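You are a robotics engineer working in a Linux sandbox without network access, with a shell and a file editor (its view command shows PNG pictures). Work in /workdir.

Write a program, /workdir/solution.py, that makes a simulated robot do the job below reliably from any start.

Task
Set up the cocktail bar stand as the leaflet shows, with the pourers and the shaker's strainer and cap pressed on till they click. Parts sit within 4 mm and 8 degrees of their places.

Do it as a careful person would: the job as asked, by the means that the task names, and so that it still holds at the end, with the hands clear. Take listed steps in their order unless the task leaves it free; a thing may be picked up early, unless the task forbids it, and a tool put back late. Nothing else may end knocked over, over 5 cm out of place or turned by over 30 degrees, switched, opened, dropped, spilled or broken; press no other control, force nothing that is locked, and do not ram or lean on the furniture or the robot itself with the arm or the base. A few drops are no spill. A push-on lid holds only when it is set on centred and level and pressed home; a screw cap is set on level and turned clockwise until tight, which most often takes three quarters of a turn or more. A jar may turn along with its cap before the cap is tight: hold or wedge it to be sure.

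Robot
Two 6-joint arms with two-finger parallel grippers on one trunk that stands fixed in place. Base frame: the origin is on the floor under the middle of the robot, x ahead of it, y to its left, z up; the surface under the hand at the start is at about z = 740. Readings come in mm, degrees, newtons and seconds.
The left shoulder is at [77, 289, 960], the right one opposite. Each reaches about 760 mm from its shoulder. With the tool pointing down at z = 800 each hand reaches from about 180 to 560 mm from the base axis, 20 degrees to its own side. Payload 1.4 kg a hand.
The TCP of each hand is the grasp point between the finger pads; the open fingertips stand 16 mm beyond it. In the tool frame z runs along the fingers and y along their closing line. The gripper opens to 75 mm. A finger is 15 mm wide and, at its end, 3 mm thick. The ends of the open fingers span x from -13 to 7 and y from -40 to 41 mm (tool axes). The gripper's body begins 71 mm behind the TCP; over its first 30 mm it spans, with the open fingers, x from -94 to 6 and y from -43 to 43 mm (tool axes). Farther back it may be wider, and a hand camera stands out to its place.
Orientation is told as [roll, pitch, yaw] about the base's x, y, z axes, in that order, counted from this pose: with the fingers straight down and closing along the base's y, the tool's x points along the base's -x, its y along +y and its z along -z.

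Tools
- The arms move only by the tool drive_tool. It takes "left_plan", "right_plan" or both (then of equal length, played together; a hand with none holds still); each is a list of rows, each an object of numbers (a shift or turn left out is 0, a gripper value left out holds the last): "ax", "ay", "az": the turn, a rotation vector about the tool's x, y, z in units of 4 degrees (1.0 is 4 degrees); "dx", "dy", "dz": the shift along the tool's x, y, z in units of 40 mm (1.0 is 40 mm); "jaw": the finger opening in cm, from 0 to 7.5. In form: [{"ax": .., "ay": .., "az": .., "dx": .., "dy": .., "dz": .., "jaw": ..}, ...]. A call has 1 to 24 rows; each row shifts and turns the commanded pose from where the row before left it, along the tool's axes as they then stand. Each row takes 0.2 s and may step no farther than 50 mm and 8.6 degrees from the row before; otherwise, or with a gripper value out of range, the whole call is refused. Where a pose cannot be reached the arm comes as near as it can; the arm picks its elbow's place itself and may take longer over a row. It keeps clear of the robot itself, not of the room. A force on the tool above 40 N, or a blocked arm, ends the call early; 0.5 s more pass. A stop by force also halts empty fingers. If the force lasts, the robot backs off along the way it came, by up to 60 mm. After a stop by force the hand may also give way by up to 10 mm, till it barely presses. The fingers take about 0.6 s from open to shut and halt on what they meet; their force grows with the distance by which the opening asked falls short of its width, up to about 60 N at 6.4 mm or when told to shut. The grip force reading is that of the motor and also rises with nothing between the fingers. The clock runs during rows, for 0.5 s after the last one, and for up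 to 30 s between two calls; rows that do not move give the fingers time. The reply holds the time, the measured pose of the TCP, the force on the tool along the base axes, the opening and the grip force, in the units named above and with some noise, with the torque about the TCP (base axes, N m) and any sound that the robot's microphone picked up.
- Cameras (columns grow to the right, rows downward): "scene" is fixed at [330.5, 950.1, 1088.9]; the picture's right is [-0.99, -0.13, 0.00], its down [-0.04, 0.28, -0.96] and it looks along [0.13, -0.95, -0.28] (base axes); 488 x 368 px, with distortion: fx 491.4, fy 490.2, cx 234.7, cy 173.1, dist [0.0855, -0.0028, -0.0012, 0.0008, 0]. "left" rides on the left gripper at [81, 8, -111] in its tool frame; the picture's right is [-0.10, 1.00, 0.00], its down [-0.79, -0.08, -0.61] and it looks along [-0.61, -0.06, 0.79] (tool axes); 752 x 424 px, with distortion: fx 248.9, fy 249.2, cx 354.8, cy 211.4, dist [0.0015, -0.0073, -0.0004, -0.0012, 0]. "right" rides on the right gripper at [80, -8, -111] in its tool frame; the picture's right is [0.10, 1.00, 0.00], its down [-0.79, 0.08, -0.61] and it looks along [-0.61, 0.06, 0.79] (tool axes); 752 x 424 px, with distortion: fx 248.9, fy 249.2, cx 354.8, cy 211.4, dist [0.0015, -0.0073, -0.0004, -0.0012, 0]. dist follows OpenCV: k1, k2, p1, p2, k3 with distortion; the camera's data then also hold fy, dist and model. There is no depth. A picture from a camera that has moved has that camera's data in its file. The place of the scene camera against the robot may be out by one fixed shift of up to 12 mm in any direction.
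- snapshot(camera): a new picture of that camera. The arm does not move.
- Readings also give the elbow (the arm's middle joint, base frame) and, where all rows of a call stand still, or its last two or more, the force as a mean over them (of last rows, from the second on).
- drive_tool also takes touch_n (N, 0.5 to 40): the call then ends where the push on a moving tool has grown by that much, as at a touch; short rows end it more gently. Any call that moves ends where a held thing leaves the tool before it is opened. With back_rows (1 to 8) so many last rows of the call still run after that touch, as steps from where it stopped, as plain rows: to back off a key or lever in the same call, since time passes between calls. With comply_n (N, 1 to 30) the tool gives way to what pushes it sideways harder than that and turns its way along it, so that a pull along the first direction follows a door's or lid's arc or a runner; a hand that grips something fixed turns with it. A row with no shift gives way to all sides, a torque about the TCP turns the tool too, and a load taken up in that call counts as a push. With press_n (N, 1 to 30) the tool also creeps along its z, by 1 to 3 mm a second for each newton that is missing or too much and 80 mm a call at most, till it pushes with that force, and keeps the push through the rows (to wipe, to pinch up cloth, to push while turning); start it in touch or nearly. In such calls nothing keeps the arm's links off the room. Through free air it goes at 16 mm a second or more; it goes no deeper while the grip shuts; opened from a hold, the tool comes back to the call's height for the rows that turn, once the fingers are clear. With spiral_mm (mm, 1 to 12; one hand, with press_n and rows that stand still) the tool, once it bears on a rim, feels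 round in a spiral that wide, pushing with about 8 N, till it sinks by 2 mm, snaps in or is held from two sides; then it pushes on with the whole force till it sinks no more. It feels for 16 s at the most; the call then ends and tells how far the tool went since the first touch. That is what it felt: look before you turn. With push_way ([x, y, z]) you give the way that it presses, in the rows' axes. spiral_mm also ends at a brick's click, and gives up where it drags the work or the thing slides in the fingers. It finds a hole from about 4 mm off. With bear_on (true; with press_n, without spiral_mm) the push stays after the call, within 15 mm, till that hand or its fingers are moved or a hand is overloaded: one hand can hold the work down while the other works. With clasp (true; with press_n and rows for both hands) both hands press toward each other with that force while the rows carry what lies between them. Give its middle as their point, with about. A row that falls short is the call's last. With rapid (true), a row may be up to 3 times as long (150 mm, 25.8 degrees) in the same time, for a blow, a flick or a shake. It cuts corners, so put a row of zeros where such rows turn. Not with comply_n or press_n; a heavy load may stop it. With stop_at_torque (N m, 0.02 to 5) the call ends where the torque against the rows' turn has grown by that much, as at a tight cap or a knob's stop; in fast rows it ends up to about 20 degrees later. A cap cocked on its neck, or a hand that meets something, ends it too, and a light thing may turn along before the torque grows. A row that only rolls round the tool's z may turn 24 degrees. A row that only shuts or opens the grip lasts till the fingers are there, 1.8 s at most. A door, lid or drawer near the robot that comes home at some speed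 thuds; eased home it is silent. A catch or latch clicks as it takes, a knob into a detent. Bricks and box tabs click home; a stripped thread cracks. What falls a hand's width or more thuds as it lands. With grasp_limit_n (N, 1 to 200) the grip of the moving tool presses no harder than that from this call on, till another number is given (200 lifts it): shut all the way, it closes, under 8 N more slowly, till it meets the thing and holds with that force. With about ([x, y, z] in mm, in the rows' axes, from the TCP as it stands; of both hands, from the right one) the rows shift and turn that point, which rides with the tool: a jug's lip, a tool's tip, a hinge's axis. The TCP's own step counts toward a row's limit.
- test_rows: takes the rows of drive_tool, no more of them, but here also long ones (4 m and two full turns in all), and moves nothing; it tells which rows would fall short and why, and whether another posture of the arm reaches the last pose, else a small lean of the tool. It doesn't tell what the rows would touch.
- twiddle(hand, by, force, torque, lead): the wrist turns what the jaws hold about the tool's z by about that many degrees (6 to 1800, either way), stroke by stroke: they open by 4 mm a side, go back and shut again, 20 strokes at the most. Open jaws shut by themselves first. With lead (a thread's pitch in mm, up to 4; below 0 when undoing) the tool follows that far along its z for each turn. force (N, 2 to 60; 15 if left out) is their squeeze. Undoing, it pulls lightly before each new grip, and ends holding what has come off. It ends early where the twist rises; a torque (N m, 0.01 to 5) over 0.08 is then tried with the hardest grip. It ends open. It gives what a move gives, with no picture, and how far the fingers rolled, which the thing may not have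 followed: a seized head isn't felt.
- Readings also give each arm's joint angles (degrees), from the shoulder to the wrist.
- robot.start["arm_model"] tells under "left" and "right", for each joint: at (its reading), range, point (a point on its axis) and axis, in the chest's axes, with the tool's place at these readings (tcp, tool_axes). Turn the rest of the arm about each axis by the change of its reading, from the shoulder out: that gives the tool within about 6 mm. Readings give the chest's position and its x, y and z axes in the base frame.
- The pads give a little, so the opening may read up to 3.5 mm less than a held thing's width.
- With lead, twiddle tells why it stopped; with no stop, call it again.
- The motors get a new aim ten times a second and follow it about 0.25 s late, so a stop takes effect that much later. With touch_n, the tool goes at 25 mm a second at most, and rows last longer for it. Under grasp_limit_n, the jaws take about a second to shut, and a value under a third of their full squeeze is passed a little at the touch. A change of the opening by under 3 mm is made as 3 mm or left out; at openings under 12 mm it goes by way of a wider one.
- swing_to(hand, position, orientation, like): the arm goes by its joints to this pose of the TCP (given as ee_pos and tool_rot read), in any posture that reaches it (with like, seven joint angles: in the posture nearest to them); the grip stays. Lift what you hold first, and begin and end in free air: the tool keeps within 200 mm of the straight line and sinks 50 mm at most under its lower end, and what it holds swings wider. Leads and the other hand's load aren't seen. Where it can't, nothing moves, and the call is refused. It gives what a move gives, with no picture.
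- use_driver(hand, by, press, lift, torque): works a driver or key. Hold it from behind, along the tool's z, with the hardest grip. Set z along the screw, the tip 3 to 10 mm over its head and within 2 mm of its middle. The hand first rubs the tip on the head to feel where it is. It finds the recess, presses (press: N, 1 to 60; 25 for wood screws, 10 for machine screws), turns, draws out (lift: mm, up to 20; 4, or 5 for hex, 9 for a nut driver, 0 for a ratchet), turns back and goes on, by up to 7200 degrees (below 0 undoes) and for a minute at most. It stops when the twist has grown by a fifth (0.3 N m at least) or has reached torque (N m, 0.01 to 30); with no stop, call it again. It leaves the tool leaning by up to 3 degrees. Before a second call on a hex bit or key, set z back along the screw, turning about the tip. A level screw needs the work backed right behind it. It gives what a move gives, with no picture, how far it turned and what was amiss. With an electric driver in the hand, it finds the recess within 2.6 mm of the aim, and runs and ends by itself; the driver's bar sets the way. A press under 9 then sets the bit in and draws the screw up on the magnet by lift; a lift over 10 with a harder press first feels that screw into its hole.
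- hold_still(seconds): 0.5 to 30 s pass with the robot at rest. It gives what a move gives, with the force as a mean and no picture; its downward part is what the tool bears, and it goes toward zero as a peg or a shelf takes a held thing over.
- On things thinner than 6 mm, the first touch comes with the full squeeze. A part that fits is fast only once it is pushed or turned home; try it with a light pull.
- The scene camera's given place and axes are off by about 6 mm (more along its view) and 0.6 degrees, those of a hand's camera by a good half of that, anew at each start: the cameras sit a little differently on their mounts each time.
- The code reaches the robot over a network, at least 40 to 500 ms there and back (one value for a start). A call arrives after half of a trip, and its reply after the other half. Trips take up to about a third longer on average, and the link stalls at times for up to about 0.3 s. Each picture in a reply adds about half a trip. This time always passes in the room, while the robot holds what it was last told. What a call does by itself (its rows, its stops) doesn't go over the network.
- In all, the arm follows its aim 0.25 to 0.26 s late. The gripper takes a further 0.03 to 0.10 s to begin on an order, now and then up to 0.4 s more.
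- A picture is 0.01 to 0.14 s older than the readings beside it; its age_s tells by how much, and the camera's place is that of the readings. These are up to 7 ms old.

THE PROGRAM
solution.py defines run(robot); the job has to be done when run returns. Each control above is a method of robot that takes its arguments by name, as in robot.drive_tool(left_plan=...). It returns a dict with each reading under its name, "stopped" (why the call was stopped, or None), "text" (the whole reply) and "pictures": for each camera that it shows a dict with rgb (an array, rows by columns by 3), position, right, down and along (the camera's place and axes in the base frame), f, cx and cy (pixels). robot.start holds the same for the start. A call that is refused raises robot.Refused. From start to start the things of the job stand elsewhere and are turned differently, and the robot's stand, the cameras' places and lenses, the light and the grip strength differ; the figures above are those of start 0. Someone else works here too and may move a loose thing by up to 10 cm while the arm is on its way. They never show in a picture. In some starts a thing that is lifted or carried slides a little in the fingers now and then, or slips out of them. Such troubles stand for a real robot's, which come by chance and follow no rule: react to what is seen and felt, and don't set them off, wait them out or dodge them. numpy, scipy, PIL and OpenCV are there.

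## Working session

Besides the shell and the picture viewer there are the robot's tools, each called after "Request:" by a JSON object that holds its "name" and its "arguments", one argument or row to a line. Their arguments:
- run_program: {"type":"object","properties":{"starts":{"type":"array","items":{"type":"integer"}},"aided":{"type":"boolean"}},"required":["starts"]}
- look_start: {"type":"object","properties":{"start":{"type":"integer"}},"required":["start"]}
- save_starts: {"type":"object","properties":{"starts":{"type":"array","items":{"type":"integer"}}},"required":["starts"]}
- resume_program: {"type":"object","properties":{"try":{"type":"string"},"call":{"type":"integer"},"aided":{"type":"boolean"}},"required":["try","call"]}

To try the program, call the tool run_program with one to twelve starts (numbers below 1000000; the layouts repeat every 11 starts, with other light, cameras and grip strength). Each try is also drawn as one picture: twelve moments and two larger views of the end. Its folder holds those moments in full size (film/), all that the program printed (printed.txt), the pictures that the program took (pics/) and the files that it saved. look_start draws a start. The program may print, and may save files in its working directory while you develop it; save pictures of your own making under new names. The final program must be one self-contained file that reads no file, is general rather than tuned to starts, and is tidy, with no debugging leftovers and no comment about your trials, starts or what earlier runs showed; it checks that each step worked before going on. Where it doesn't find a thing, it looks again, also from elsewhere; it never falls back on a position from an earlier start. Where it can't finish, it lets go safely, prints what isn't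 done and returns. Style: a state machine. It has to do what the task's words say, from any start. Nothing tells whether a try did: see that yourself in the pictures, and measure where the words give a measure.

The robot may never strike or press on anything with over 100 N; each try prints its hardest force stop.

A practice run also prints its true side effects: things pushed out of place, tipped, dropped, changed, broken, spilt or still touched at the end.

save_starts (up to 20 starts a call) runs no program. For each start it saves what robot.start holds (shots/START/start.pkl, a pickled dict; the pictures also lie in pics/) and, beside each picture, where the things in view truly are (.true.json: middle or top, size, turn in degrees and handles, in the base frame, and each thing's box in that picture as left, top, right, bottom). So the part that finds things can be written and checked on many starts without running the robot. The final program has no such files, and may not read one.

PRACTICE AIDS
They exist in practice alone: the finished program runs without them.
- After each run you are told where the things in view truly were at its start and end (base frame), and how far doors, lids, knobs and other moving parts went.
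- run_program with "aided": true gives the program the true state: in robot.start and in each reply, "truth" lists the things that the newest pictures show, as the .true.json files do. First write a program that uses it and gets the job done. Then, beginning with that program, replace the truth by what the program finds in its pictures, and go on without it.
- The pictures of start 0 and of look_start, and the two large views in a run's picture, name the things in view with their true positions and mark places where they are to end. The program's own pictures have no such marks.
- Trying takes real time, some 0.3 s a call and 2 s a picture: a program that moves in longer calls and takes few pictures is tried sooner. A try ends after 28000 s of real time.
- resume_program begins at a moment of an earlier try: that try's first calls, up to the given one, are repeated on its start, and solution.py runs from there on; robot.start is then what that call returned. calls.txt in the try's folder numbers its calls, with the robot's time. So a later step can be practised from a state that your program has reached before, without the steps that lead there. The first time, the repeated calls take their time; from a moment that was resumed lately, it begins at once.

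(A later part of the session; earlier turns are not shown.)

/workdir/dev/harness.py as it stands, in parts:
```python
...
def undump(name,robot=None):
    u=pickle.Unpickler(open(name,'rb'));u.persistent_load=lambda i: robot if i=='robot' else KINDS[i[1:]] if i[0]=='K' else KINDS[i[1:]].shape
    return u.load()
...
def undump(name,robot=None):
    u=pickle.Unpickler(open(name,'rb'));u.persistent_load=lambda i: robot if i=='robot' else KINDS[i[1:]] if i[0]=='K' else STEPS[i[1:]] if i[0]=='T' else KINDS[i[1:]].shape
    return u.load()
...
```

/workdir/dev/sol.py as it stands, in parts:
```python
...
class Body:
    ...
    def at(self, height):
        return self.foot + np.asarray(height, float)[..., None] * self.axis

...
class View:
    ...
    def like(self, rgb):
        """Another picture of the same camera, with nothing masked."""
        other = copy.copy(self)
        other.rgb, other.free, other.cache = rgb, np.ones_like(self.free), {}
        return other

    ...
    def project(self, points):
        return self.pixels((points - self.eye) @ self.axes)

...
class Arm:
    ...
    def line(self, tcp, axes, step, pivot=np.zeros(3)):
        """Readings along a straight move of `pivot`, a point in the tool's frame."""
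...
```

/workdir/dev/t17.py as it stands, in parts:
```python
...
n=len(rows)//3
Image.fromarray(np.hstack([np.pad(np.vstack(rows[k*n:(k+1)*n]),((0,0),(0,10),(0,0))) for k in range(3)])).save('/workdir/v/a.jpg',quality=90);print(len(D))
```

```bash
cd /workdir; for s in 152 145 150 147; do echo == $s; grep -n "TROUBLE\|CRASH\|DROP" runs/047_start$s/printed.txt | cut -c1-170 | head -30; done
```

```text
== 152
185:DROP stirrer [420.2   1.9 878.7]
186:TROUBLE stirrer: forced drop
200:TROUBLE stirrer: the hand did not get down to the part
214:TROUBLE stirrer: the hand did not get down to the part
228:TROUBLE stirrer: the hand did not get down to the part
242:TROUBLE stirrer: the hand did not get down to the part
256:TROUBLE stirrer: the hand did not get down to the part
271:TROUBLE stirrer: the part is not where it was
462:TROUBLE stirrer: the part is lost
475:TROUBLE stirrer: the hand did not get down to the part
547:DROP pick 1 [ 620.4 -246.9  905.5]
549:TROUBLE pick 1: forced drop
677:TROUBLE pick 2: stopped in row 24 (right hand): the held thing left the tool; the commanded pose is now the measured one
== 145
213:DROP stirrer [ 463.1 -153.7  821. ]
214:TROUBLE stirrer: forced drop
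481:TROUBLE stirrer: the part does not go in
661:DROP pick 2 [569.4 -94.7 906.2]
663:TROUBLE pick 2: forced drop
== 150
44:TROUBLE tin: the stand has been moved
61:TROUBLE tin: the stand has been moved
242:DROP stirrer [448.9 -35.3 871.2]
244:TROUBLE stirrer: forced drop
250:TROUBLE stirrer: the part is lost
264:TROUBLE stirrer: the part is not where it was
344:DROP muddler [626.6  -7.2 875.6]
346:TROUBLE muddler: forced drop
358:TROUBLE muddler: the part is not where it was
370:TROUBLE muddler: the fingers did not close on the part
374:TROUBLE muddler: the part is lost
393:TROUBLE muddler: the hand has met something
== 147
38:DROP tin [ 388.9 -144.1  878.2]
40:TROUBLE tin: forced drop
50:TROUBLE tin: the part was not found
61:TROUBLE tin: the part is not where it was
76:TROUBLE tin: the fingers did not close on the part
87:TROUBLE tin: the part is not where it was
94:TROUBLE tin: no arm can take the part
101:TROUBLE tin: no arm can take the part
124:DROP stirrer [392.4  53.3 823.7]
125:TROUBLE stirrer: forced drop
150:TROUBLE stirrer: the part was not found
162:TROUBLE stirrer: the part was not found
403:TROUBLE stirrer: the part does not go in
```

```bash
cd /workdir; sed -n 185,230p runs/047_start152/printed.txt | cut -c1-170; echo ...; sed -n 256,330p runs/047_start152/printed.txt | grep -v "stand \|rim \|lag" | cut -c1-170
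```

```text
DROP stirrer [420.2   1.9 878.7]
TROUBLE stirrer: forced drop
[269 490s] recover
[269 490s] after_slip
[272 496s] choose
[272 496s] search
  candidate stirrer [443.7  30.1 773.1] [0.9 0.3 0.1] 2.42 T[5, -3, 4] z[760.0, 793.0] tilt86 yaw115.0
  confirmed 1.17 [447.1  28.3 776.4] [0.9 0.3 0.1] T[2, -1, 1] z[760.0, 793.0] tilt86 yaw115.0
[291 540s] choose
[291 540s] plan
stirrer cost 32.4 left axis [-0.9 -0.  -0.4] at [447.1  28.3 776.4]
[291 540s] approach
    sight [-0.8  0.4 -0.6] [ 0.1 -0.4 -0.5] 0.31 T[3, -2, 1] z[760.0, 793.0] tilt86 yaw115.0
[296 569s] grasp
  at grip [ 1.7 -1.   6. ] [-0.9  0.6  0.7]
TROUBLE stirrer: the hand did not get down to the part
[305 580s] recover
[308 585s] make_sure
  make sure 1.4 [ 0.9 -2.6 -1.4] T[2, 1, 3] z[760.0, 793.0] tilt86 yaw115.0
[316 602s] choose
[316 602s] make_sure
  make sure 2.05 [-1.6  0.8  0.3] T[4, -3, -1] z[740.0, 835.0] tilt0 yaw-91.0
[322 614s] choose
[322 614s] plan
stirrer cost 39.0 left axis [-0.9 -0.  -0.4] at [447.1  26.1 774.3]
[322 614s] approach
    sight [-1.2  2.2 -0.4] [ 0.1 -0.2 -0.3] 0.48 T[3, -1, 3] z[760.0, 793.0] tilt86 yaw115.0
[324 628s] grasp
  at grip [ 3.  -2.   8.1] [-1.1  0.5  0.1]
TROUBLE stirrer: the hand did not get down to the part
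[332 639s] recover
[335 643s] make_sure
  make sure 1.29 [2.2 2.6 1.7] T[1, -3, 1] z[760.0, 793.0] tilt86 yaw114.0
[343 662s] choose
[343 662s] make_sure
  make sure 2.1 [ 1.1 -2.3 -1.6] T[3, -1, 1] z[740.0, 835.0] tilt0 yaw-91.0
[351 680s] choose
[351 680s] plan
stirrer cost 34.7 left axis [-0.9 -0.  -0.4] at [448.2  30.9 775.7]
[351 680s] approach
    sight [-2.8 -3.1 -0.9] [ 0.2 -0.5  0. ] 0.38 T[4, 0, 2] z[760.0, 793.0] tilt86 yaw114.0
[353 693s] grasp
  at grip [2.9 0.1 7.1] [-0.7  0.5  0.3]
TROUBLE stirrer: the hand did not get down to the part
[362 705s] recover
[365 709s] make_sure
...
TROUBLE stirrer: the hand did not get down to the part
[418 820s] recover
[421 824s] make_sure
  make sure 1.45 [ 2.8 -3.8 -3.8] T[0, 1, 6] z[760.0, 793.0] tilt86 yaw114.0
[429 840s] choose
[429 840s] make_sure
  make sure 2.2 [-0.4 -1.  -0.6] T[3, 0, 0] z[740.0, 835.0] tilt0 yaw-91.0
[436 856s] choose
[436 856s] plan
stirrer cost 42.5 right axis [-0.8 -0.   0.6] at [449.   25.8 771. ]
[436 856s] approach
    sight [0.6 4.7 2.2] [-0.5  1.5 -1.1] -0.01 T[-1, -4, 4] z[760.0, 793.0] tilt86 yaw114.0
TROUBLE stirrer: the part is not where it was
[443 881s] recover
[446 884s] make_sure
  make sure 1.22 [0.1 6.  3.5] T[0, -5, 2] z[760.0, 793.0] tilt86 yaw114.0
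[454 902s] choose
[454 902s] plan
stirrer cost 40.8 right axis [-1.  -0.   0.3] at [449.1  31.8 774.5]
[454 902s] approach
    sight [ 0.6 -1.3 -0.2] [ 0.1 -0.3 -0.2] 0.41 T[-1, -3, 3] z[760.0, 793.0] tilt86 yaw114.0
[459 919s] grasp
  at grip [-1.9 -0.9 -2.7] [-1.1  0.1 -0.3]
  closed 4.8 5.0
[468 932s] lift
  risen [ 0.7 -0.8 15.7] [-0.5  0.6 -0.1]
[471 935s] carry
  put cost 26.0 [ 293.5 -138.8  742.4] [0. 1. 0.]
[479 952s] set_down
  set down [-1.5  0.5 -0.3] [0. 1. 0.]
[484 960s] release
[487 964s] inspect
    sight [ 0.1 -1.2 -0.1] [-0.  -0.  -0.1] 0.0 T[2, -2, 1] z[731.0, 761.0] tilt88 yaw-177.0
[488 964s] make_sure
  make sure 0.74 [-0.1 -2.4 -0.4] T[2, -1, 1] z[731.0, 761.0] tilt88 yaw-177.0
[497 986s] choose
[497 986s] plan
stirrer cost 18.1 right axis [-0.9 -0.  -0.4] at [292.1 -66.4 745. ]
[497 986s] approach
    sight [ 0.5  0.5 -0.3] [0.2 0.  0.8] 0.16 T[1, -1, 1] z[731.0, 761.0] tilt88 yaw-177.0
[499 1001s] grasp
  at grip [0.8 1.8 2.9] [0.2 0.1 0. ]
  closed 4.8 5.0
[505 1010s] lift
  risen [-3.  -1.6 12.1] [-0.3  0.8 -0.2]
[507 1012s] carry
  put cost 1.6 [459.  24. 745.] [0. 0. 1.]
[509 1022s] sight_tip
    tip score 1.05
  tip 3 [-4.1  1.5  8.6] T[0, 0, 3] z[796.0, 945.0] tilt1 yaw170.0 mine [-5.6 -2.8 57. ]
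[520 1043s] peck
  peck 0.9 [-3.6  1.4 -0.9]
```

```bash
cd /workdir; sed -n 38,110p runs/047_start147/printed.txt | cut -c1-190; cat dev/src/f_move.py
```

```text
DROP tin [ 388.9 -144.1  878.2]
   ! call 112 drive_tool {'heard': 'thud'}
TROUBLE tin: forced drop
[114 236s] recover
[114 236s] after_slip
   ! call 117 drive_tool {'right hand out of reach, approached as far as the arm can': 'row 10 (row 10: joint 4 at its end (1 is at the shoulder); short by 4.0 mm and 0.0 degrees)'}
[118 242s] choose
[118 242s] search
  candidate tin [ 462.5 -115.9  789.8] [1.  0.3 0. ] 0.43 T[4, -10, 1] z[761.0, 821.0] tilt86 yaw91.0
  confirmed 0.91 [ 464.7 -125.7  789.5] [1.  0.  0.1] T[2, 0, 2] z[761.0, 821.0] tilt86 yaw91.0
[186 372s] choose
[186 372s] plan
TROUBLE tin: the part was not found
[186 372s] recover
[186 372s] choose
[186 372s] search
  candidate tin [594.9 224.7 765.8] [0.5 0.9 0. ] 0.52 T[-128, -351, 25] z[761.0, 821.0] tilt86 yaw91.0
  confirmed 0.49 [602.9 246.9 752.8] [-0.2 -1.   0.2] T[-136, -373, 38] z[761.0, 821.0] tilt86 yaw91.0
[226 464s] choose
[226 464s] plan
tin cost 8.8 left axis [-0.9 -0.  -0.5] at [602.9 246.9 752.8]
[226 464s] approach
    sight none 166 [15.2  4.2]
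TROUBLE tin: the part is not where it was
[229 478s] recover
[232 480s] make_sure
  make sure 0.36 [ 3.   4.5 -2. ] T[-139, -377, 40] z[761.0, 821.0] tilt86 yaw91.0
[239 494s] choose
[239 494s] plan
tin cost 26.0 left axis [-0.9 -0.  -0.4] at [605.9 251.5 750.8]
[239 494s] approach
    lag [-0.1  1.6  8.6]
    sight none 150 [16.8  7.7]
[243 512s] grasp
    lag [-2.3  1.  -5.2]
    lag [-3.   1.6 -4.1]
  at grip [-0.9  0.3  0.7] [ 0.6  0.  -0.1]
  closed 0.0 54.8
TROUBLE tin: the fingers did not close on the part
[253 523s] recover
[256 527s] make_sure
  make sure 0.46 [ 0.5 17.4 -3.1] T[-139, -395, 43] z[761.0, 821.0] tilt86 yaw91.0
[263 540s] choose
[263 540s] plan
tin cost 39.7 left axis [-0.9 -0.  -0.4] at [606.4 268.9 747.7]
[263 540s] approach
    lag [-1.7  1.  -3.3]
    lag [ 0.2 -0.4  3.2]
    sight none 146 [21.4 -6.5]
TROUBLE tin: the part is not where it was
[268 560s] recover
[271 562s] make_sure
  make sure 0.46 [ 1.1  5.6 -3.1] T[-140, -400, 46] z[761.0, 821.0] tilt86 yaw91.0
[279 581s] choose
[279 581s] plan
tin cost inf left axis [ 0.3 -0.  -0.9] at [607.5 274.4 744.6]
TROUBLE tin: no arm can take the part
[279 581s] recover
[282 598s] make_sure
  make sure 0.53 [ 0.   4.1 -0.5] T[-141, -405, 47] z[761.0, 821.0] tilt86 yaw91.0
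[289 612s] choose
[289 612s] plan
tin cost inf left axis [ 0.3 -0.  -0.9] at [607.5 278.5 744. ]
TROUBLE tin: no arm can take the part
[289 612s] recover
[292 628s] make_sure
  make sure 0.54 [-0.3 -0.9  7.4] T[-140, -404, 40] z[761.0, 821.0] tilt86 yaw91.0
[300 645s] choose
[300 645s] plan
stirrer cost 3.7 right axis [-0.4 -0.  -0.9] at [ 512.2 -204.5  818.3]
[300 645s] approach
    sight [-4.   0.3 -0. ] [-0.1  0.3 -0. ] 0.22 T[11, 0, 0] z[744.0, 893.0] tilt2 yaw-93.0
[303 655s] grasp


# ---------------------------------------------------------------- driving an arm

class Trouble(Exception):
    """A step went wrong in a way that a fresh look and a new try may mend."""


class OutOfReach(Trouble):
    """The arm cannot get there."""


class Blocked(OutOfReach):
    """The hand has met something that was not known to be there."""


class Arm:
    """One arm, driven by its joints: `aim` is what the motors are told, `read` is where they have got to."""

    STIFFNESS = np.array([80., 80., 80., 10., 10., 10.])
    SLIP = np.radians([.08, .15, .2, .15, .1, .1])

    def __init__(self, robot, side, calibration):
        self.robot, self.side, self.calibration = robot, side, calibration
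        self.clicks = self.rows = 0
        self.take(robot.start)
        self.aim = self.read
        # Each joint trails its aim by a bias, plus its friction in the way it last moved. Both are learnt.
        self.trail = np.radians([(0, .3), (-.3, 1.3), (-.2, .5), (0, .7), (0, .7), (0, .5)])
        self.trail_doubt = np.radians([.1, .4, .25, .25, .2, .2])[:, None, None] ** 2 * np.eye(2)

    def listen(self, reply):
        self.clicks += any(sound in str(reply.get('heard')) for sound in ('snap', 'click'))
        return reply

    def take(self, reply):
        self.reply, self.opening = self.listen(reply), reply[f'{self.side}_width']
        azimuth, shoulder, _, elbow, pitch, swing, roll = np.radians(reply[f'{self.side}_joint angles'])
        mirror = -SIGN[self.side]
        self.read = np.array([mirror * azimuth, shoulder, elbow, pitch, mirror * (np.pi / 2 - swing), mirror * roll])
        self.sharpen(reply[f'{self.side}_ee_pos'], read_axes(reply[f'{self.side}_tool_rot']), np.zeros(3), .0005)

    def sharpen(self, place, axes, point, doubt):
        """Readings are rounded; the told place of a point of the tool, with the tool's axes, sharpens the joints'."""
        noise = np.array([.04] * 3 + [.0005] * 3)
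        tcp, now, _ = forward(self.side, self.read)
        misfit = np.r_[place - tcp - now @ point, turn_of(axes @ now.T)] / noise
        slope = self.jacobian(point) / noise[:, None]
        self.read = self.read + np.linalg.solve(slope.T @ slope + np.eye(6) / doubt ** 2, slope.T @ misfit)

    def tool(self, read):
        return self.calibration.tool(self.side, self.calibration.flexed(self.side, read))

    def joints_for(self, tcp, axes):
        return self.calibration.joints_for(self.side, tcp, axes)

    @property
    def pose(self):
        return self.calibration.tool(self.side, self.calibration.flexed(self.side, self.read, self.aim - self.read))

    def look(self):
        picture = self.listen(self.robot.snapshot(camera=self.side))['pictures'][self.side]
        place, axes = self.calibration.told_mount[self.side]
        self.sharpen(picture['position'], picture_axes(picture) @ axes.T, place, .001)
        view = View(picture, self.side, self.calibration.flexed(self.side, self.read, self.aim - self.read), self.opening)
        self.calibration.pose_view(view)
        view.mask_hand(*self.calibration.mount[self.side])
        view.learn_wood()
        return view

    def rest(self):
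        """Make the present reading the aim. The aim is only reckoned from the rows, so it drifts, and a stop loses it."""
        tcp, axes, _ = forward(self.side, self.read)
        aim = self.read
        self.take(self.robot.swing_to(hand=self.side, position=tcp.tolist(), like=self.reply[f'{self.side}_joint angles'],
                                      orientation=Rotation.from_matrix(axes @ FINGERS_DOWN).as_euler('xyz', True).tolist()))
        self.aim, self.rows = aim, 0

    def regain(self, path):
        """Rest after a call that ended early. Hard by the robot's own body that is refused, so first go back along the path."""
        for _ in range(4):
            try:
                return self.rest()
            except self.robot.Refused:
                self.aim, back = self.read, path[max(norm(path - self.read).argmin() - 1, 0)]
                self.play(self.rows_for([back])[:24])
                self.aim = back

    def paced(self, path, step):
        """The path cut into rows of at most `step` mm, and of as much turn as suits that."""
        tcp, axes, _ = forward(self.side, path)
        lengths = np.maximum(norm(np.diff(tcp, axis=0)), 330 * norm(turn_of(axes[:-1].transpose(0, 2, 1) @ axes[1:])))
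        along = np.r_[0, np.cumsum(lengths + 1e-6)]
        marks = np.linspace(0, along[-1], int(along[-1] / step) + 2)[1:]
        return np.column_stack([np.interp(marks, along, joint) for joint in path.T])

    def rows_for(self, aims):
        aims = np.vstack([self.aim, *(self.paced(np.array(pair), 44) for pair in zip([self.aim, *aims], aims))])
        tcp, axes, _ = forward(self.side, aims)
        back = axes[:-1].transpose(0, 2, 1)
        steps = np.c_[apply(back, np.diff(tcp, axis=0)) / 40, np.degrees(turn_of(back @ axes[1:])) / 4]
        return [dict(zip(('dx', 'dy', 'dz', 'ax', 'ay', 'az'), step)) for step in steps.tolist()]

    def play(self, rows):
        self.rows += len(rows)
        self.take(self.robot.drive_tool(**{f'{self.side}_plan': rows}))

    def drive(self, aims, jaw=None):
        """Play one row for each aim. The fingers close to `jaw` at the start, or open to it at the end."""
        opens = int(jaw is not None and jaw > self.opening + 2)
        if opens and len(aims) > 1:
            aims = [*aims, aims[-1]]
        rows = self.rows_for(aims)
        if jaw is not None:
            rows[-opens]['jaw'] = float(np.clip(jaw, 0, 75)) / 10
        for first in range(0, len(rows), 24):
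            self.play(rows[first:first + 24])
            why = self.reply['stopped']
            if why or any('reach' in key for key in self.reply):
                self.regain(np.vstack([self.aim, aims]))
                raise Trouble(why) if why else OutOfReach(f'the {self.side} arm fell short')
        self.aim = aims[-1]

    def relax(self):
        """Stop pushing on whatever the tool touches."""
        self.drive([self.read + self.trail[:, 0]])

    def place_of(self, point):
        tcp, axes = self.pose
        return tcp + axes @ point

    def set_jaw(self, opening):
        self.drive([self.aim], opening)

    def with_friction(self, path):
        """The aims that make the joints follow `path`, and the way in which each joint moved last."""
        bias, friction = self.trail.T
        way, aims = np.clip((self.aim - self.read - bias) / friction, -1, 1), []
        for before, now in zip([self.read, *path], path):
            way = np.clip(way + (now - before) / .002, -1, 1)
            aims.append(now + bias + way * friction)
        return aims, way

    def learn_friction(self, way, moved):
        for k in np.flatnonzero(moved & (np.abs(way) == 1)):
            row, doubt = np.array([1., way[k]]), self.trail_doubt[k] + np.diag([.001, .0005]) ** 2
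            gain = doubt @ row / (row @ doubt @ row + .005 ** 2)
            self.trail[k] += gain * np.clip(self.aim[k] - self.read[k] - row @ self.trail[k], -.012, .012)
            self.trail_doubt[k] = doubt - np.outer(gain, row @ doubt)
        self.trail[:, 1] = self.trail[:, 1].clip(.003, .045)

    def follow(self, corners, step, jaw=None, free=True):
        """Go by the joints through the corners, easing into each. `free` says that nothing will be touched."""
        path, before = [], self.read
        for start, end in zip([self.read, *corners], corners):
            rows = self.paced(start + np.linspace(0, 1, 20)[:, None] * (end - start), step)
            path += [*rows[:-1], end + .25 * (np.vstack([start, rows])[-2] - end), end]
        self.trace(np.array(path), jaw, free)

    def loading(self, force, point):
        """How far the aims must lie beyond the joints for `point` of the tool to push with `force`."""
        return force @ self.jacobian(point)[:3] / 1000 / self.STIFFNESS

    def trace(self, path, jaw=None, free=True, load=0.):
        if not joint_room(path).min() > min(-1, joint_room(self.read) - 1):
            raise OutOfReach(f'a move is out of the {self.side} arm\'s reach')
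        aims, way = self.with_friction(path)
        aims = np.array(aims) + load
        before = np.vstack([self.read, path])[max(len(path) - 4, 0)]
        self.drive(aims, jaw)
        if free:
            self.learn_friction(way, way * (self.read - before) > .01)

    def line(self, tcp, axes, step, pivot=np.zeros(3)):
        """Readings along a straight move of `pivot`, a point in the tool's frame."""
        start, start_axes = self.tool(self.read)
        rotation = turn_of(axes @ start_axes.T)
        first, last = start + start_axes @ pivot, tcp + axes @ pivot
        share = np.linspace(0, 1, int(max(norm(last - first), 200 * norm(rotation)) / step) + 2)[1:, None]
        axes = turn(share * rotation) @ start_axes
        return self.joints_for(first + share * (last - first) - axes @ pivot, axes)

    def slide(self, tcp, axes, step, free=True, pivot=np.zeros(3)):
        self.trace(self.line(tcp, axes, step, pivot), free=free)

    def feel_down(self, tcp, axes):
        """Go down to a pose in short stretches, so that the hand never comes to lean hard on something unforeseen."""
        path = self.line(tcp, axes, 5)
        for stretch in np.array_split(path, (len(path) + 3) // 4):
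            self.trace(stretch, free=False)
            lag = self.tool(self.read)[0] - self.tool(stretch[-1])[0]
            say('    lag', lag)  #dbg
            if lag[2] > 7 and norm(lag) > 12:
                self.relax()
                self.lift(15, 5)
                raise Blocked('the hand has met something')

    def lift(self, height, step=8):
        """Go straight up, as far as the arm reaches."""
        tcp, axes = self.tool(self.read)
        path = self.line(tcp + max(height, 1) * UP, axes, step)
        path = path[np.minimum.accumulate(joint_room(path)) > -1]
        if len(path):
            with contextlib.suppress(OutOfReach):
                self.trace(path, free=False)

    def dip(self, point, depth):
        """Lower a point of the tool by the shoulder alone, so that no other joint slips."""
        bias, friction = self.trail[1]
        start = max(self.aim[1], self.read[1] + bias + .6 * friction)
        aims = np.tile(self.aim, (7, 1))
        aims[:, 1] = np.linspace(start, max(start, self.read[1] + bias + friction) - depth / self.jacobian(point)[2, 1], len(aims))
        self.drive(aims)

    def sink(self, point, level, stride=4.):
        """Lower a point of the tool to a level, or until it rests on something."""
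        stalls, height = 0, self.place_of(point)[2]
        while stalls < 2 and height > level + .8:
            depth, before = min(height - level, stride), height
            self.dip(point, depth)
            height = self.place_of(point)[2]
            stalls = stalls + 1 if before - height < .3 * depth else 0

    def line_up(self, tcp, axes, point, height, within, tries, step=2):
        """Bring `point` of the tool to where a dip by `height` takes it to its place in this pose. Gives what settle gives."""
        fall = self.jacobian(point)[:3, 1]
        tcp = tcp + height * fall / fall[2]
        if norm(tcp + axes @ point - self.place_of(point)) > 4:
            self.slide(tcp, axes, step, free=False, pivot=point)
        return self.settle(tcp, axes, point, within, tries, fall)

    def jacobian(self, point):
        """How a point of the tool shifts (mm) and the tool turns with each joint."""
        tcp, axes, _ = forward(self.side, self.read + 1e-5 * np.eye(7, 6))
        place = tcp + axes @ point
        return np.c_[place[:6] - place[6], turn_of(axes[:6] @ axes[6].T)].T / 1e-5

    def settle(self, tcp, axes, point, within, tries, fall=-UP, give=.03):
        """Nudge the joints until `point` of the tool is where this pose has it. Gives what is left, in tolerances.

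        Sideways errors count as they will be once the point has gone on along `fall` to its proper height.
        It stops when a joint gives way by more than `give` beyond its friction.
        """
        weights, (bias, friction) = np.eye(6), self.trail.T
        weights[:2, 2] = -fall[:2] / fall[2]
        weights /= np.array(within)[:, None]
        for count in range(tries + 1):
            now, now_axes = self.pose
            error = weights @ np.r_[tcp + axes @ point - now - now_axes @ point, turn_of(axes @ now_axes.T)]
            blocked = (np.abs(self.aim - self.read - bias) > friction + give).any()
            if norm(error) < 1 or count == tries or blocked:
                return norm(error)
            slope = weights @ self.jacobian(point)
            # Few joints should move, since each one that does may slip too far.
            choices = []
            for moving in np.mgrid[(slice(2),) * 6].reshape(6, -1).T[1:]:
                used = slope * moving
                change = np.linalg.solve(used.T @ used + np.eye(6) / .03 ** 2, used.T @ error)
                choices.append((norm(error - used @ change) ** 2 + ((used * self.SLIP) ** 2).sum(), change))
            change = min(choices, key=lambda choice: choice[0])[1]
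            way, lag = np.sign(change), self.aim - self.read - bias
            push = np.maximum(way * lag, .85 * friction) + np.maximum(.8 * np.abs(change), .6 * self.SLIP)
            self.drive([self.read + bias + np.where(way, way * push, .8 * lag)])
```

```bash
cd /workdir; sed -n 330,480p runs/047_start152/printed.txt | grep -v "stand \|rim \|lag\|^\[\|tip score" | cut -c1-150; echo ======; sed -n 124,175p runs/047_start147/printed.txt | grep -v "stand \|rim \|lag\|^\[\|tip score" | cut -c1-150
```

```text
  peck 0.9 [-3.6  1.4 -0.9]
  tip 3 [  6.7  -3.3 -16.4] T[1, 0, 1] z[804.0, 955.0] tilt8 yaw166.0 mine [11.6  6.7 55.7]
  peck 0.9 [-4.3 -0.   2.1]
  tip 3 [-21.7  13.   34.5] T[0, -1, 2] z[790.0, 941.0] tilt6 yaw166.0 mine [-23.6 -18.2  48.9]
  peck 0.5 [ 3.4 -0.4 -9.4]
    foot [ 12.2   3.3 -16.3] [0.2, -1.5, 4.4]
  tip 3 [ 24.3 -10.5 -47.4] T[1, 0, 0] z[823.0, 954.0] tilt39 yaw158.0 mine [32.3 18.7 43.5]
  peck 1.0 [-3.3  2.1  1.9]
  tip 3 [ 0.3  2.9 -6.2] T[3, 0, 1] z[776.0, 926.0] tilt3 yaw164.0 mine [ 5.1 -0.7 57.1]
  peck 2.5 [-0.7  0.4  0.1]
  tip 3 [-3.7  3.4 20.6] T[2, 0, 2] z[778.0, 928.0] tilt3 yaw165.0 mine [-9.  -8.2 56. ]
  peck 2.9 [-4.7  1.2  0.2]
  tip 3 [-23.3   8.9  33.2] T[1, -1, 1] z[790.0, 941.0] tilt11 yaw164.0 mine [-24.8 -16.4  49. ]
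  peck 1.0 [ 2.6 -1.  -7.5]
    foot [ -5.2  -2.8 -30.9] [-1.0, 0.2, 3.7]
    sight [-2.7  5.9  0. ] [3.1 1.1 0. ] 0.01 T[-13, -1, -44] z[759.0, 793.0] tilt86 yaw113.0
  make sure 0.0 [ 2.7 10.1  0.4] T[-19, -5, -44] z[759.0, 793.0] tilt86 yaw113.0
TROUBLE stirrer: the part is lost
  candidate stirrer [441.9  32.5 773.1] [0.9 0.3 0.1] 2.27 T[1, -4, 3] z[759.0, 793.0] tilt86 yaw113.0
  confirmed 1.47 [441.8  29.3 774.2] [0.9 0.3 0.1] T[1, 0, 2] z[759.0, 793.0] tilt86 yaw113.0
stirrer cost 38.6 left axis [-0.9 -0.  -0.4] at [441.8  29.3 774.2]
    sight [-3.  -0.1 -1.1] [ 0.2 -0.7  0.2] 0.38 T[4, 0, 3] z[759.0, 793.0] tilt86 yaw113.0
  at grip [-0.1  2.6  9.1] [0.  0.6 0.3]
TROUBLE stirrer: the hand did not get down to the part
  make sure 1.37 [ 1.3  0.  -0.4] T[3, 0, 3] z[759.0, 793.0] tilt86 yaw113.0
======
DROP stirrer [392.4  53.3 823.7]
TROUBLE stirrer: forced drop
  candidate stirrer [344.8  22.1 745.4] [-0.5  0.9  0. ] 0.93 T[-26, 52, 1] z[733.0, 759.0] tilt88 yaw30.0
  confirmed 0 [344.8  22.1 745.4] [-0.5  0.9  0. ] T[-26, 52, 1] z[733.0, 759.0] tilt88 yaw30.0
  candidate stirrer [493.6 -67.4 745.4] [-1.  -0.1  0. ] 0.68 T[-175, 141, 1] z[733.0, 759.0] tilt88 yaw30.0
  confirmed 0 [493.6 -67.4 745.4] [-1.  -0.1  0. ] T[-175, 141, 1] z[733.0, 759.0] tilt88 yaw30.0
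  candidate stirrer [267.7  67.7 745.4] [0.2 1.  0. ] 0.54 T[51, 6, 1] z[733.0, 759.0] tilt88 yaw30.0
  confirmed 0.43 [309.2  74.9 747.5] [-0.5  0.9  0.1] T[10, -1, -2] z[733.0, 759.0] tilt88 yaw30.0
  candidate stirrer [342.8  26.1 745.4] [-0.5  0.9  0. ] 1.03 T[-24, 48, 1] z[733.0, 759.0] tilt88 yaw30.0
  confirmed 0.42 [312.5  74.5 745.1] [-0.5  0.9  0. ] T[7, -1, 1] z[733.0, 759.0] tilt88 yaw30.0
  candidate stirrer [666.6 -16.8 745.4] [0. 1. 0.] 1.01 T[-348, 91, 1] z[733.0, 759.0] tilt88 yaw30.0
  confirmed 0 [666.6 -16.8 745.4] [0. 1. 0.] T[-348, 91, 1] z[733.0, 759.0] tilt88 yaw30.0
  candidate stirrer [ 439.7 -215.3  769.4] [0.2 1.  0. ] 0.78 T[-121, 289, -23] z[733.0, 759.0] tilt88 yaw30.0
  confirmed 0.0 [ 439.4 -218.8  769.6] [0.2 1.  0. ] T[-120, 293, -24] z[733.0, 759.0] tilt88 yaw30.0
  candidate stirrer [666.  -23.3 745.4] [0. 1. 0.] 0.95 T[-347, 97, 1] z[733.0, 759.0] tilt88 yaw30.0
  confirmed 0 [666.  -23.3 745.4] [0. 1. 0.] T[-347, 97, 1] z[733.0, 759.0] tilt88 yaw30.0
  candidate stirrer [ 442.5 -208.9  767.1] [0.3 0.9 0.1] 0.81 T[-123, 283, -21] z[733.0, 759.0] tilt88 yaw30.0
  confirmed 0 [ 442.5 -208.9  767.1] [0.3 0.9 0.1] T[-123, 283, -21] z[733.0, 759.0] tilt88 yaw30.0
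  candidate stirrer [305.5  70.9 745.4] [-0.3  1.   0. ] 0.65 T[13, 3, 1] z[733.0, 759.0] tilt88 yaw30.0
  confirmed 0.95 [314.7  75.2 744.4] [-0.5  0.9  0. ] T[4, -1, 2] z[733.0, 759.0] tilt88 yaw30.0
TROUBLE stirrer: the part was not found
  candidate stirrer [444.9 -96.9 764.8] [1.  0.  0.1] 1.15 T[-126, 171, -19] z[733.0, 759.0] tilt88 yaw30.0
  confirmed 0 [444.9 -96.9 764.8] [1.  0.  0.1] T[-126, 171, -19] z[733.0, 759.0] tilt88 yaw30.0
  candidate stirrer [627.  153.4 745.4] [0.4 0.9 0. ] 0.92 T[-308, -79, 1] z[733.0, 759.0] tilt88 yaw30.0
  confirmed 0 [627.  153.4 745.4] [0.4 0.9 0. ] T[-308, -79, 1] z[733.0, 759.0] tilt88 yaw30.0
  candidate stirrer [637.  432.2 745.4] [ 0.1 -1.   0. ] 0.89 T[-318, -358, 1] z[733.0, 759.0] tilt88 yaw30.0
  confirmed 0 [637.  432.2 745.4] [ 0.1 -1.   0. ] T[-318, -358, 1] z[733.0, 759.0] tilt88 yaw30.0
TROUBLE stirrer: the part was not found
  candidate stirrer [316.2  73.6 745.4] [-0.5  0.9  0. ] 1.88 T[3, 0, 1] z[733.0, 759.0] tilt88 yaw30.0
  confirmed 0.88 [315.4  74.2 744.6] [-0.5  0.9  0. ] T[4, 0, 1] z[733.0, 759.0] tilt88 yaw30.0
stirrer cost 39.3 left axis [ 1.  -0.  -0.3] at [315.4  74.2 744.6]
```

```bash
cd /workdir; sed -n 213,560p runs/047_start145/printed.txt | grep -v "stand \|rim \|lag\|^\[" | cut -c1-130 | head -75; echo =====; sed -n 30,64p runs/047_start150/printed.txt | cut -c1-150
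```

```text
DROP stirrer [ 463.1 -153.7  821. ]
TROUBLE stirrer: forced drop
  candidate stirrer [ 389.1 -126.1  745.4] [-0.3  1.   0. ] 1.94 T[-2, 0, 1] z[731.0, 761.0] tilt88 yaw-166.0
  confirmed 0.69 [ 389.1 -124.5  742.3] [-0.3  1.   0.1] T[-2, -1, 4] z[731.0, 761.0] tilt88 yaw-166.0
stirrer cost 38.6 left axis [ 1.  -0.  -0.3] at [ 389.1 -124.5  742.3]
    sight [ 0.6 -7.  -0.1] [ 0.2  0.1 -1.2] 0.45 T[-3, 6, 4] z[731.0, 761.0] tilt88 yaw-166.0
  at grip [ 2.2 -4.   2. ] [-0.9  0.3 -0.1]
  closed 15.6 16.0
  risen [-1.2  0.8 16.6] [ 0.4  0.4 -0.1]
  put cost 21.9 [448.5 266.9 742.4] [-0.5  0.9  0. ]
  set down [-5.2  0.3 -1.7] [-0.5  0.9  0. ]
    sight [-0.9  5.6 -0.5] [0.2 0.1 0.9] 0.33 T[-6, 1, 1] z[731.0, 761.0] tilt88 yaw-151.0
stirrer cost 13.7 left axis [-0.9 -0.  -0.4] at [405.3 337.3 744.9]
    sight [-1.   0.1 -0.4] [ 0.3  0.2 -0. ] 0.18 T[-5, 1, 2] z[731.0, 761.0] tilt88 yaw-151.0
  at grip [0.9 0.6 2.4] [-0.1  0.8 -0.5]
  closed 5.1 5.0
  risen [-0.2 -1.  16.6] [-0.3  0.6 -0.1]
  put cost 1.1 [ 462.9 -128.8  745. ] [0. 0. 1.]
    tip score 0.98
  tip 3 [-1.3  0.3  3. ] T[-4, 0, 4] z[798.0, 947.0] tilt2 yaw33.0 mine [-1.6  0.1 57.3]
  peck 0.4 [ 0.3  0.5 -1.7]
    tip score 1.34
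  tip 3 [ 1.9  1.2 -4.7] T[-4, 0, 2] z[796.0, 946.0] tilt3 yaw31.0 mine [ 3.  -2.9 57.1]
  peck 0.9 [ 0.5  1.4 -7.8]
    foot [  3.1   8.9 -29.2] [-1.0, -0.5, 3.3]
    tip score 0.82
  tip 3 [-20.7   9.   28.4] T[-3, 0, 2] z[790.0, 939.0] tilt1 yaw30.0 mine [-26.9   7.1  50.1]
  peck 0.6 [ 4.9  2.2 -9.1]
    foot [-14.9   4.1 -32.6] [-1.5, 0.5, 4.3]
    tip score 1.24
  tip 3 [ 24.   -5.9 -40.4] T[-4, 0, -2] z[816.0, 958.0] tilt29 yaw34.0 mine [ 33.2 -15.   44.2]
  peck 0.9 [-2.3 -1.5  5.2]
    tip score 0.92
  tip 3 [-3.6  8.4  9.8] T[-2, 1, 2] z[778.0, 928.0] tilt12 yaw28.0 mine [-10.6  -1.8  56.3]
  peck 0.4 [-2.5 -2.6  0.2]
    tip score 0.91
  tip 3 [-16.1 -11.2  27.8] T[-1, 0, 4] z[793.0, 944.0] tilt10 yaw28.0 mine [-17.1  19.7  51. ]
  peck 0.6 [-2.7 -2.  -4.3]
    tip score 1.22
  tip 3 [ 20.    1.  -39.3] T[-3, 0, -2] z[799.0, 946.0] tilt22 yaw32.0 mine [ 28.8 -16.6  46.7]
  peck 1.0 [-3.5 -0.4  1.5]
    tip score 0.54
  tip 3 [0. 0. 0.] T[0, 1, 0] z[774.0, 924.0] tilt13 yaw30.0 mine [-0.2  0.  57.3]
  peck 0.8 [-1.3 -1.4  2.6]
    tip score 1.23
  tip 3 [-4.5 -9.3 15.1] T[-1, 0, 3] z[775.0, 925.0] tilt13 yaw29.0 mine [-6.8 12.3 55.5]
  peck 0.5 [-6.  -2.8  2.5]
    tip score 0.88
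  tip 3 [-18.4   1.3  27.1] T[-1, -2, 4] z[798.0, 948.0] tilt6 yaw28.0 mine [-21.5  11.8  51.8]
  peck 0.7 [ 1.9  0.4 -7.7]
    foot [14.7 -9.3 -9.8] [1.1, 0.3, 5.1]
    tip score 1.36
  tip 3 [ 22.6   6.4 -41.9] T[-1, -1, 0] z[821.0, 959.0] tilt33 yaw29.0 mine [ 27.7 -22.4  44.9]
  peck 0.8 [-2.1 -2.5  1.4]
    tip score 0.66
  tip 3 [-0.1 10.3 -5.3] T[-1, 0, 4] z[778.0, 928.0] tilt6 yaw25.0 mine [-0.4 -9.2 56.6]
  peck 0.4 [-1.2 -2.   0.2]
TROUBLE stirrer: the part does not go in
  put cost 44.3 [217.2 148.9 742.4] [1. 0. 0.]
  set down [-0.5 -2.   3.1] [ 1. -0.  0.]
    sight [-0.4  1.3 -0.7] [ 0.1 -0.5  7.8] 0.32 T[-2, 1, 1] z[731.0, 761.0] tilt88 yaw97.0
  make sure 1.33 [-0.1  1.6 -1.1] T[-2, 0, 2] z[731.0, 761.0] tilt88 yaw97.0
stirrer cost 20.7 left axis [-0.9 -0.  -0.4] at [291.  147.8 744.3]
    sight [-0.1 -0.6 -0.2] [ 0.  -0.2  0. ] 0.28 T[-2, 1, 2] z[731.0, 761.0] tilt88 yaw97.0
  at grip [-6.   3.9  3.9] [ 1.2  2.8 -0.3]
  closed 5.1 5.0
  risen [ 0.3  0.6 16.6] [ 0.2  0.  -0.1]
  put cost 1.1 [ 462.9 -128.8  745. ] [0. 0. 1.]
    tip score 0.99
  tip 3 [ 0.7  1.7 -1.6] T[-5, 1, 2] z[797.0, 947.0] tilt1 yaw23.0 mine [ 0.9 -2.5 57.2]
  peck 0.6 [-0.7  0.6 -7.7]
    foot [  0.8   0.9 -27. ] [0.5, -0.2, 2.8]
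    sight [0.6 1.3 0.2] [-1.4  1.   0. ] -0.02 T[-5, 2, -1] z[745.0, 894.0] tilt2 yaw23.0
  make sure 0.79 [-0.8  2.4 -1.6] T[-4, 0, 1] z[745.0, 894.0] tilt2 yaw23.0
muddler cost 3.9 right axis [-0.6 -0.  -0.8] at [ 570.9 -462.2  815. ]
=====
[105 197s] grasp
  at grip [0.6 0.8 0.3] [ 0.1 -0.3  0.5]
  closed 54.3 54.8
[111 206s] lift
  risen [-4.2  0.5 15.3] [0.1 1.1 0.2]
    in hand 0.172
   held [-1.4 -0.7  0.5] [ 0.2 -0.1 -0.3] T[1, -1, 2] z[757.0, 858.0] tilt1 yaw-154.0
[115 210s] carry
  put cost 1.2 [533.5 -68.9 758. ] [0. 0. 1.]
[117 216s] insert
    in hand 0.151
   held [ 0.6 -0.1 -1.7] [-0.   1.9  0. ] T[0, -2, 1] z[782.0, 885.0] tilt2 yaw-143.0
    stand [0. 0. 0.] 0.0
    follow stand True 0.0 0.11 [88.7 17.6  0. ] -3.0
TROUBLE tin: the stand has been moved
[118 216s] recover
[118 216s] try_again
    in hand 0.16
   held [-0.1 -0.   0. ] [-0.   0.3  0. ] T[-1, -2, 2] z[797.0, 902.0] tilt4 yaw-143.0
[121 220s] carry
  put cost 2.1 [615.9 -53.  758. ] [0. 0. 1.]
[122 226s] insert
    in hand 0.118
   held [-3.   0.4  4.2] [-0.2 -1.6  0.3] T[-3, 0, 3] z[766.0, 868.0] tilt2 yaw-147.0
    stand [-0. -0.  0.] 0.11
    follow stand False 0.12 0.13 [ 40.6 -97.4   0. ] 19.6
  touch way 0 [ -2.5  -5.3 -10.7]
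    in hand 0.154
   held [ 1.7 -0.6 -2.8] [ 0.2  1.5 -0.1] T[-2, 1, 0] z[740.0, 842.0] tilt2 yaw-148.0
    stand [-0. -0. -0.] 0.12
    follow stand True 0.1 0.43 [-88.7 -16.7   0. ] 3.0
TROUBLE tin: the stand has been moved
[137 248s] recover
[137 248s] try_again
    in hand 0.117
```

```bash
cd /workdir/dev; ls ../runs/047_start145/views | grep tip_st | head -20 | tr '\n' ' '; ls ../runs/047_start152/views | grep tip_st | head -12 | tr '\n' ' '; ls ../runs/047_start150/views | head -5; cat > t21.py <<'E'
import sys,glob
from harness import *
tiles=[]
for a in sys.argv[1:]:
    if '_' in a: run=a;continue
    i=int(a)
    v=undump(glob.glob(f'/workdir/runs/{run}/views/{i:03d}_*')[0])
    o=v.like(v.rgb);o.eye,o.axes=v.mount
    c=o.project(v.was.at(15)).round().astype(int)
    k=2;W,H=172,260
    x0,y0=max(c[0]-W//2,0),max(c[1]-H//2,0)
    im=cv2.resize(np.ascontiguousarray(v.rgb[y0:y0+H,x0:x0+W]),None,fx=k,fy=k,interpolation=cv2.INTER_CUBIC)
    for b,col in ((v.was,(0,255,0)),(v.held,(255,0,0))):
        p=(o.project(b.foot)-[x0,y0]+.5)*k
        cv2.line(im,(int(p[0]+12),int(p[1])),(int(p[0]+36),int(p[1])),col,1)
    cv2.putText(im,str(i),(3,15),0,.5,(255,255,0),1)
    t=np.zeros((H*k,W*k,3),np.uint8);t[:im.shape[0],:im.shape[1]]=im
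    tiles.append(t)
while len(tiles)%4: tiles.append(0*tiles[0])
im=np.vstack([np.hstack(tiles[j:j+4]) for j in range(0,len(tiles),4)])
cv2.imwrite('/workdir/v/a.jpg',im[...,::-1],[1,88])
E
```

```text
117_tip_stirrer.pkl 118_tip_stirrer.pkl 119_tip_stirrer.pkl 120_tip_stirrer.pkl 121_tip_stirrer.pkl 122_tip_stirrer.pkl 123_tip_stirrer.pkl 124_tip_stirrer.pkl 125_tip_stirrer.pkl 126_tip_stirrer.pkl 127_tip_stirrer.pkl 128_tip_stirrer.pkl 129_tip_stirrer.pkl 130_tip_stirrer.pkl 131_tip_stirrer.pkl 132_tip_stirrer.pkl 133_tip_stirrer.pkl 134_tip_stirrer.pkl 135_tip_stirrer.pkl 136_tip_stirrer.pkl 134_tip_stirrer.pkl 135_tip_stirrer.pkl 136_tip_stirrer.pkl 137_tip_stirrer.pkl 138_tip_stirrer.pkl 139_tip_stirrer.pkl 140_tip_stirrer.pkl 141_tip_stirrer.pkl 142_tip_stirrer.pkl 143_tip_stirrer.pkl 144_tip_stirrer.pkl 145_tip_stirrer.pkl 001_sight_tin.pkl
002_sight_tin.pkl
003_sight_tin.pkl
004_sight_stirrer.pkl
005_sight_stirrer.pkl
```

```bash
cd /workdir/dev; ./py t21.py 047_start145 117 120 123 126 047_start152 134 137 140 143
```

```text
(no output)
```

View /workdir/v/a.jpg

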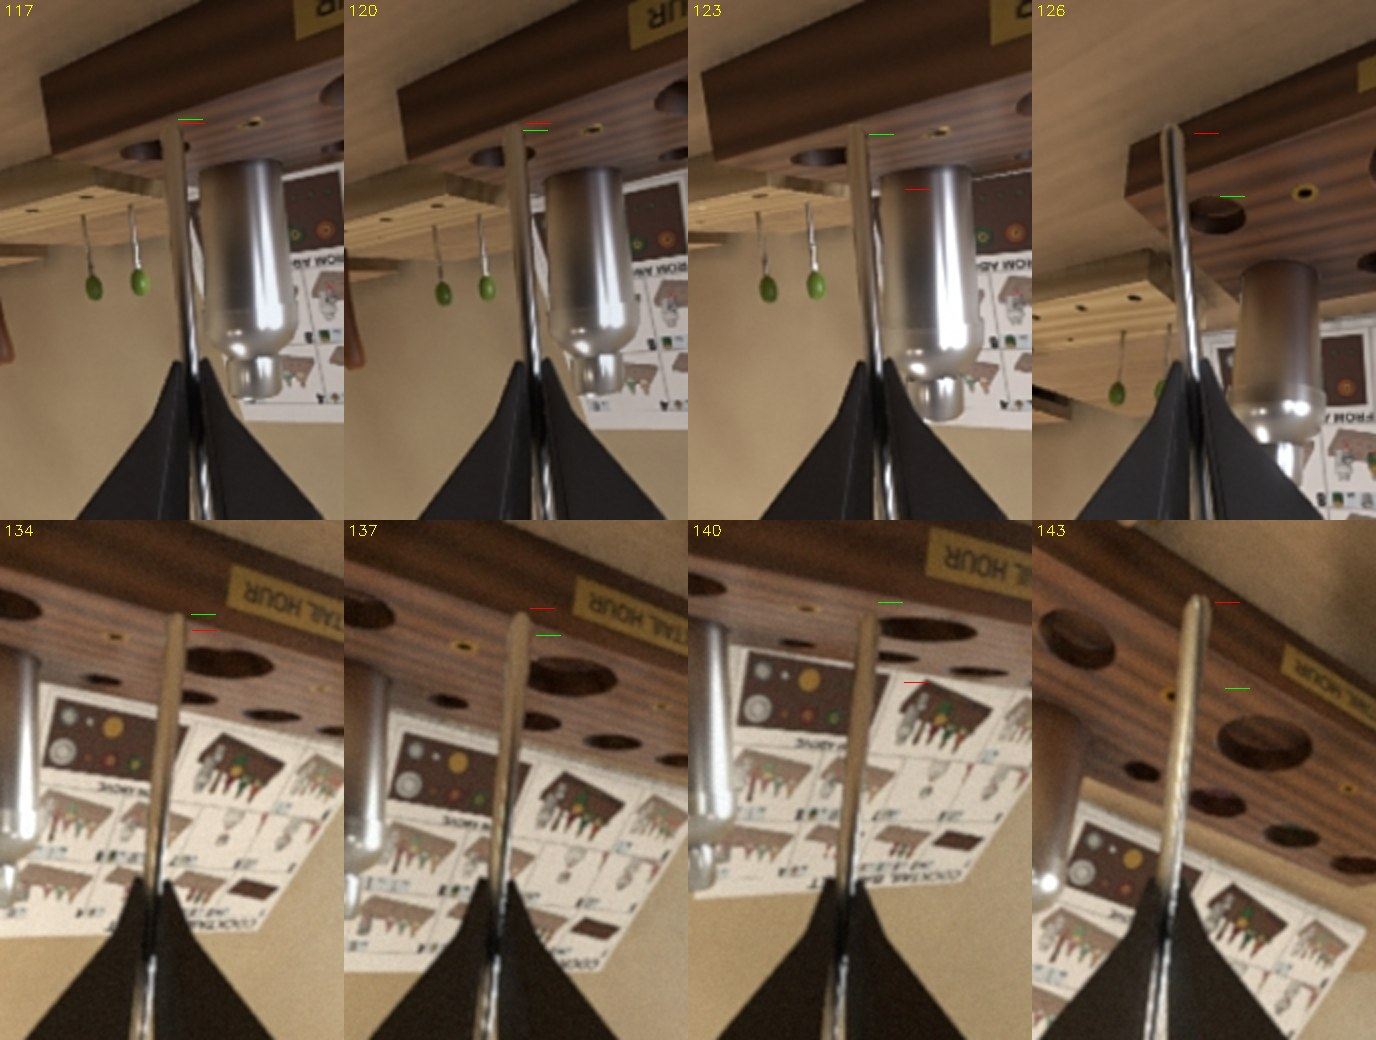

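```bash
cd /workdir; grep -n "foot \[  3.1   8.9" -B32 runs/047_start145/printed.txt | cut -c1-120; grep -n "axis \[-0.9 -0.  -0.[45]\]" runs/04[0-6]*/printed.txt | grep stirrer | awk -F: '{print $1}' | uniq -c
```

```text
269-    lag [-1.3  2.  -4. ]
270-    lag [-2.4  2.5 -4.3]
271-    tip score 0.98
272-  tip 3 [-1.3  0.3  3. ] T[-4, 0, 4] z[798.0, 947.0] tilt2 yaw33.0 mine [-1.6  0.1 57.3]
273-[395 718s] peck
274-    stand [ 0.1  0.5 -0.8] 0.39
275-    rim [-1.9  1.5 -0.1] 0.43
276-    stand [ 0.3  0.2 -0. ] 0.37
277-    rim [-2.4  1.8 -0.2] 0.26
278-  peck 0.4 [ 0.3  0.5 -1.7]
279-[406 733s] withdraw
280-[408 735s] sight_tip
281-    lag [-2.1  1.2 -1.3]
282-    lag [-1.1  1.7 -2.7]
283-    lag [-0.2  3.1 -1.7]
284-    tip score 1.34
285-  tip 3 [ 1.9  1.2 -4.7] T[-4, 0, 2] z[796.0, 946.0] tilt3 yaw31.0 mine [ 3.  -2.9 57.1]
286-[419 754s] peck
287-    stand [ 0.1 -1.5 -0.7] 0.3
288-    rim [-2.1  1.8 -0.2] 0.3
289-    stand [ 1.  -0.4 -1.2] 0.37
290-    rim [-1.7  0.7 -0.2] 0.2
291-    stand [-2.  -9.2  0.9] 0.15
292-    follow stand False 0.15 0.15 [-1.2 -1.   0. ] 1.5
293-    rim [ 0.3 -0.1  0. ] 0.08
294-    stand [ 0.7 -0.8 -1.4] 0.38
295-    rim [-2.1  1.1 -0.2] 0.24
296-  peck 0.9 [ 0.5  1.4 -7.8]
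297-[444 784s] lower
298-    stand [-3.1 -8.5  0.7] 0.27
299-    follow stand False 0.28 0.26 [-3.6 -2.2  0. ] 2.6
300-    rim [ 0.   0.1 -0. ] 0.05
301:    foot [  3.1   8.9 -29.2] [-1.0, -0.5, 3.3]
      1 runs/040_start18/printed.txt
      3 runs/040_start21/printed.txt
      1 runs/040_start9/printed.txt
      1 runs/043_start20/printed.txt
      1 runs/043_start29/printed.txt
      1 runs/043_start32/printed.txt
      1 runs/044_start117/printed.txt
      3 runs/044_start118/printed.txt
      1 runs/044_start119/printed.txt
      2 runs/044_start120/printed.txt
      1 runs/045_start117/printed.txt
      1 runs/045_start125/printed.txt
      1 runs/045_start127/printed.txt
      1 runs/045_start130/printed.txt
      2 runs/046_start139/printed.txt
      1 runs/046_start141/printed.txt
      1 runs/046_start142/printed.txt
```

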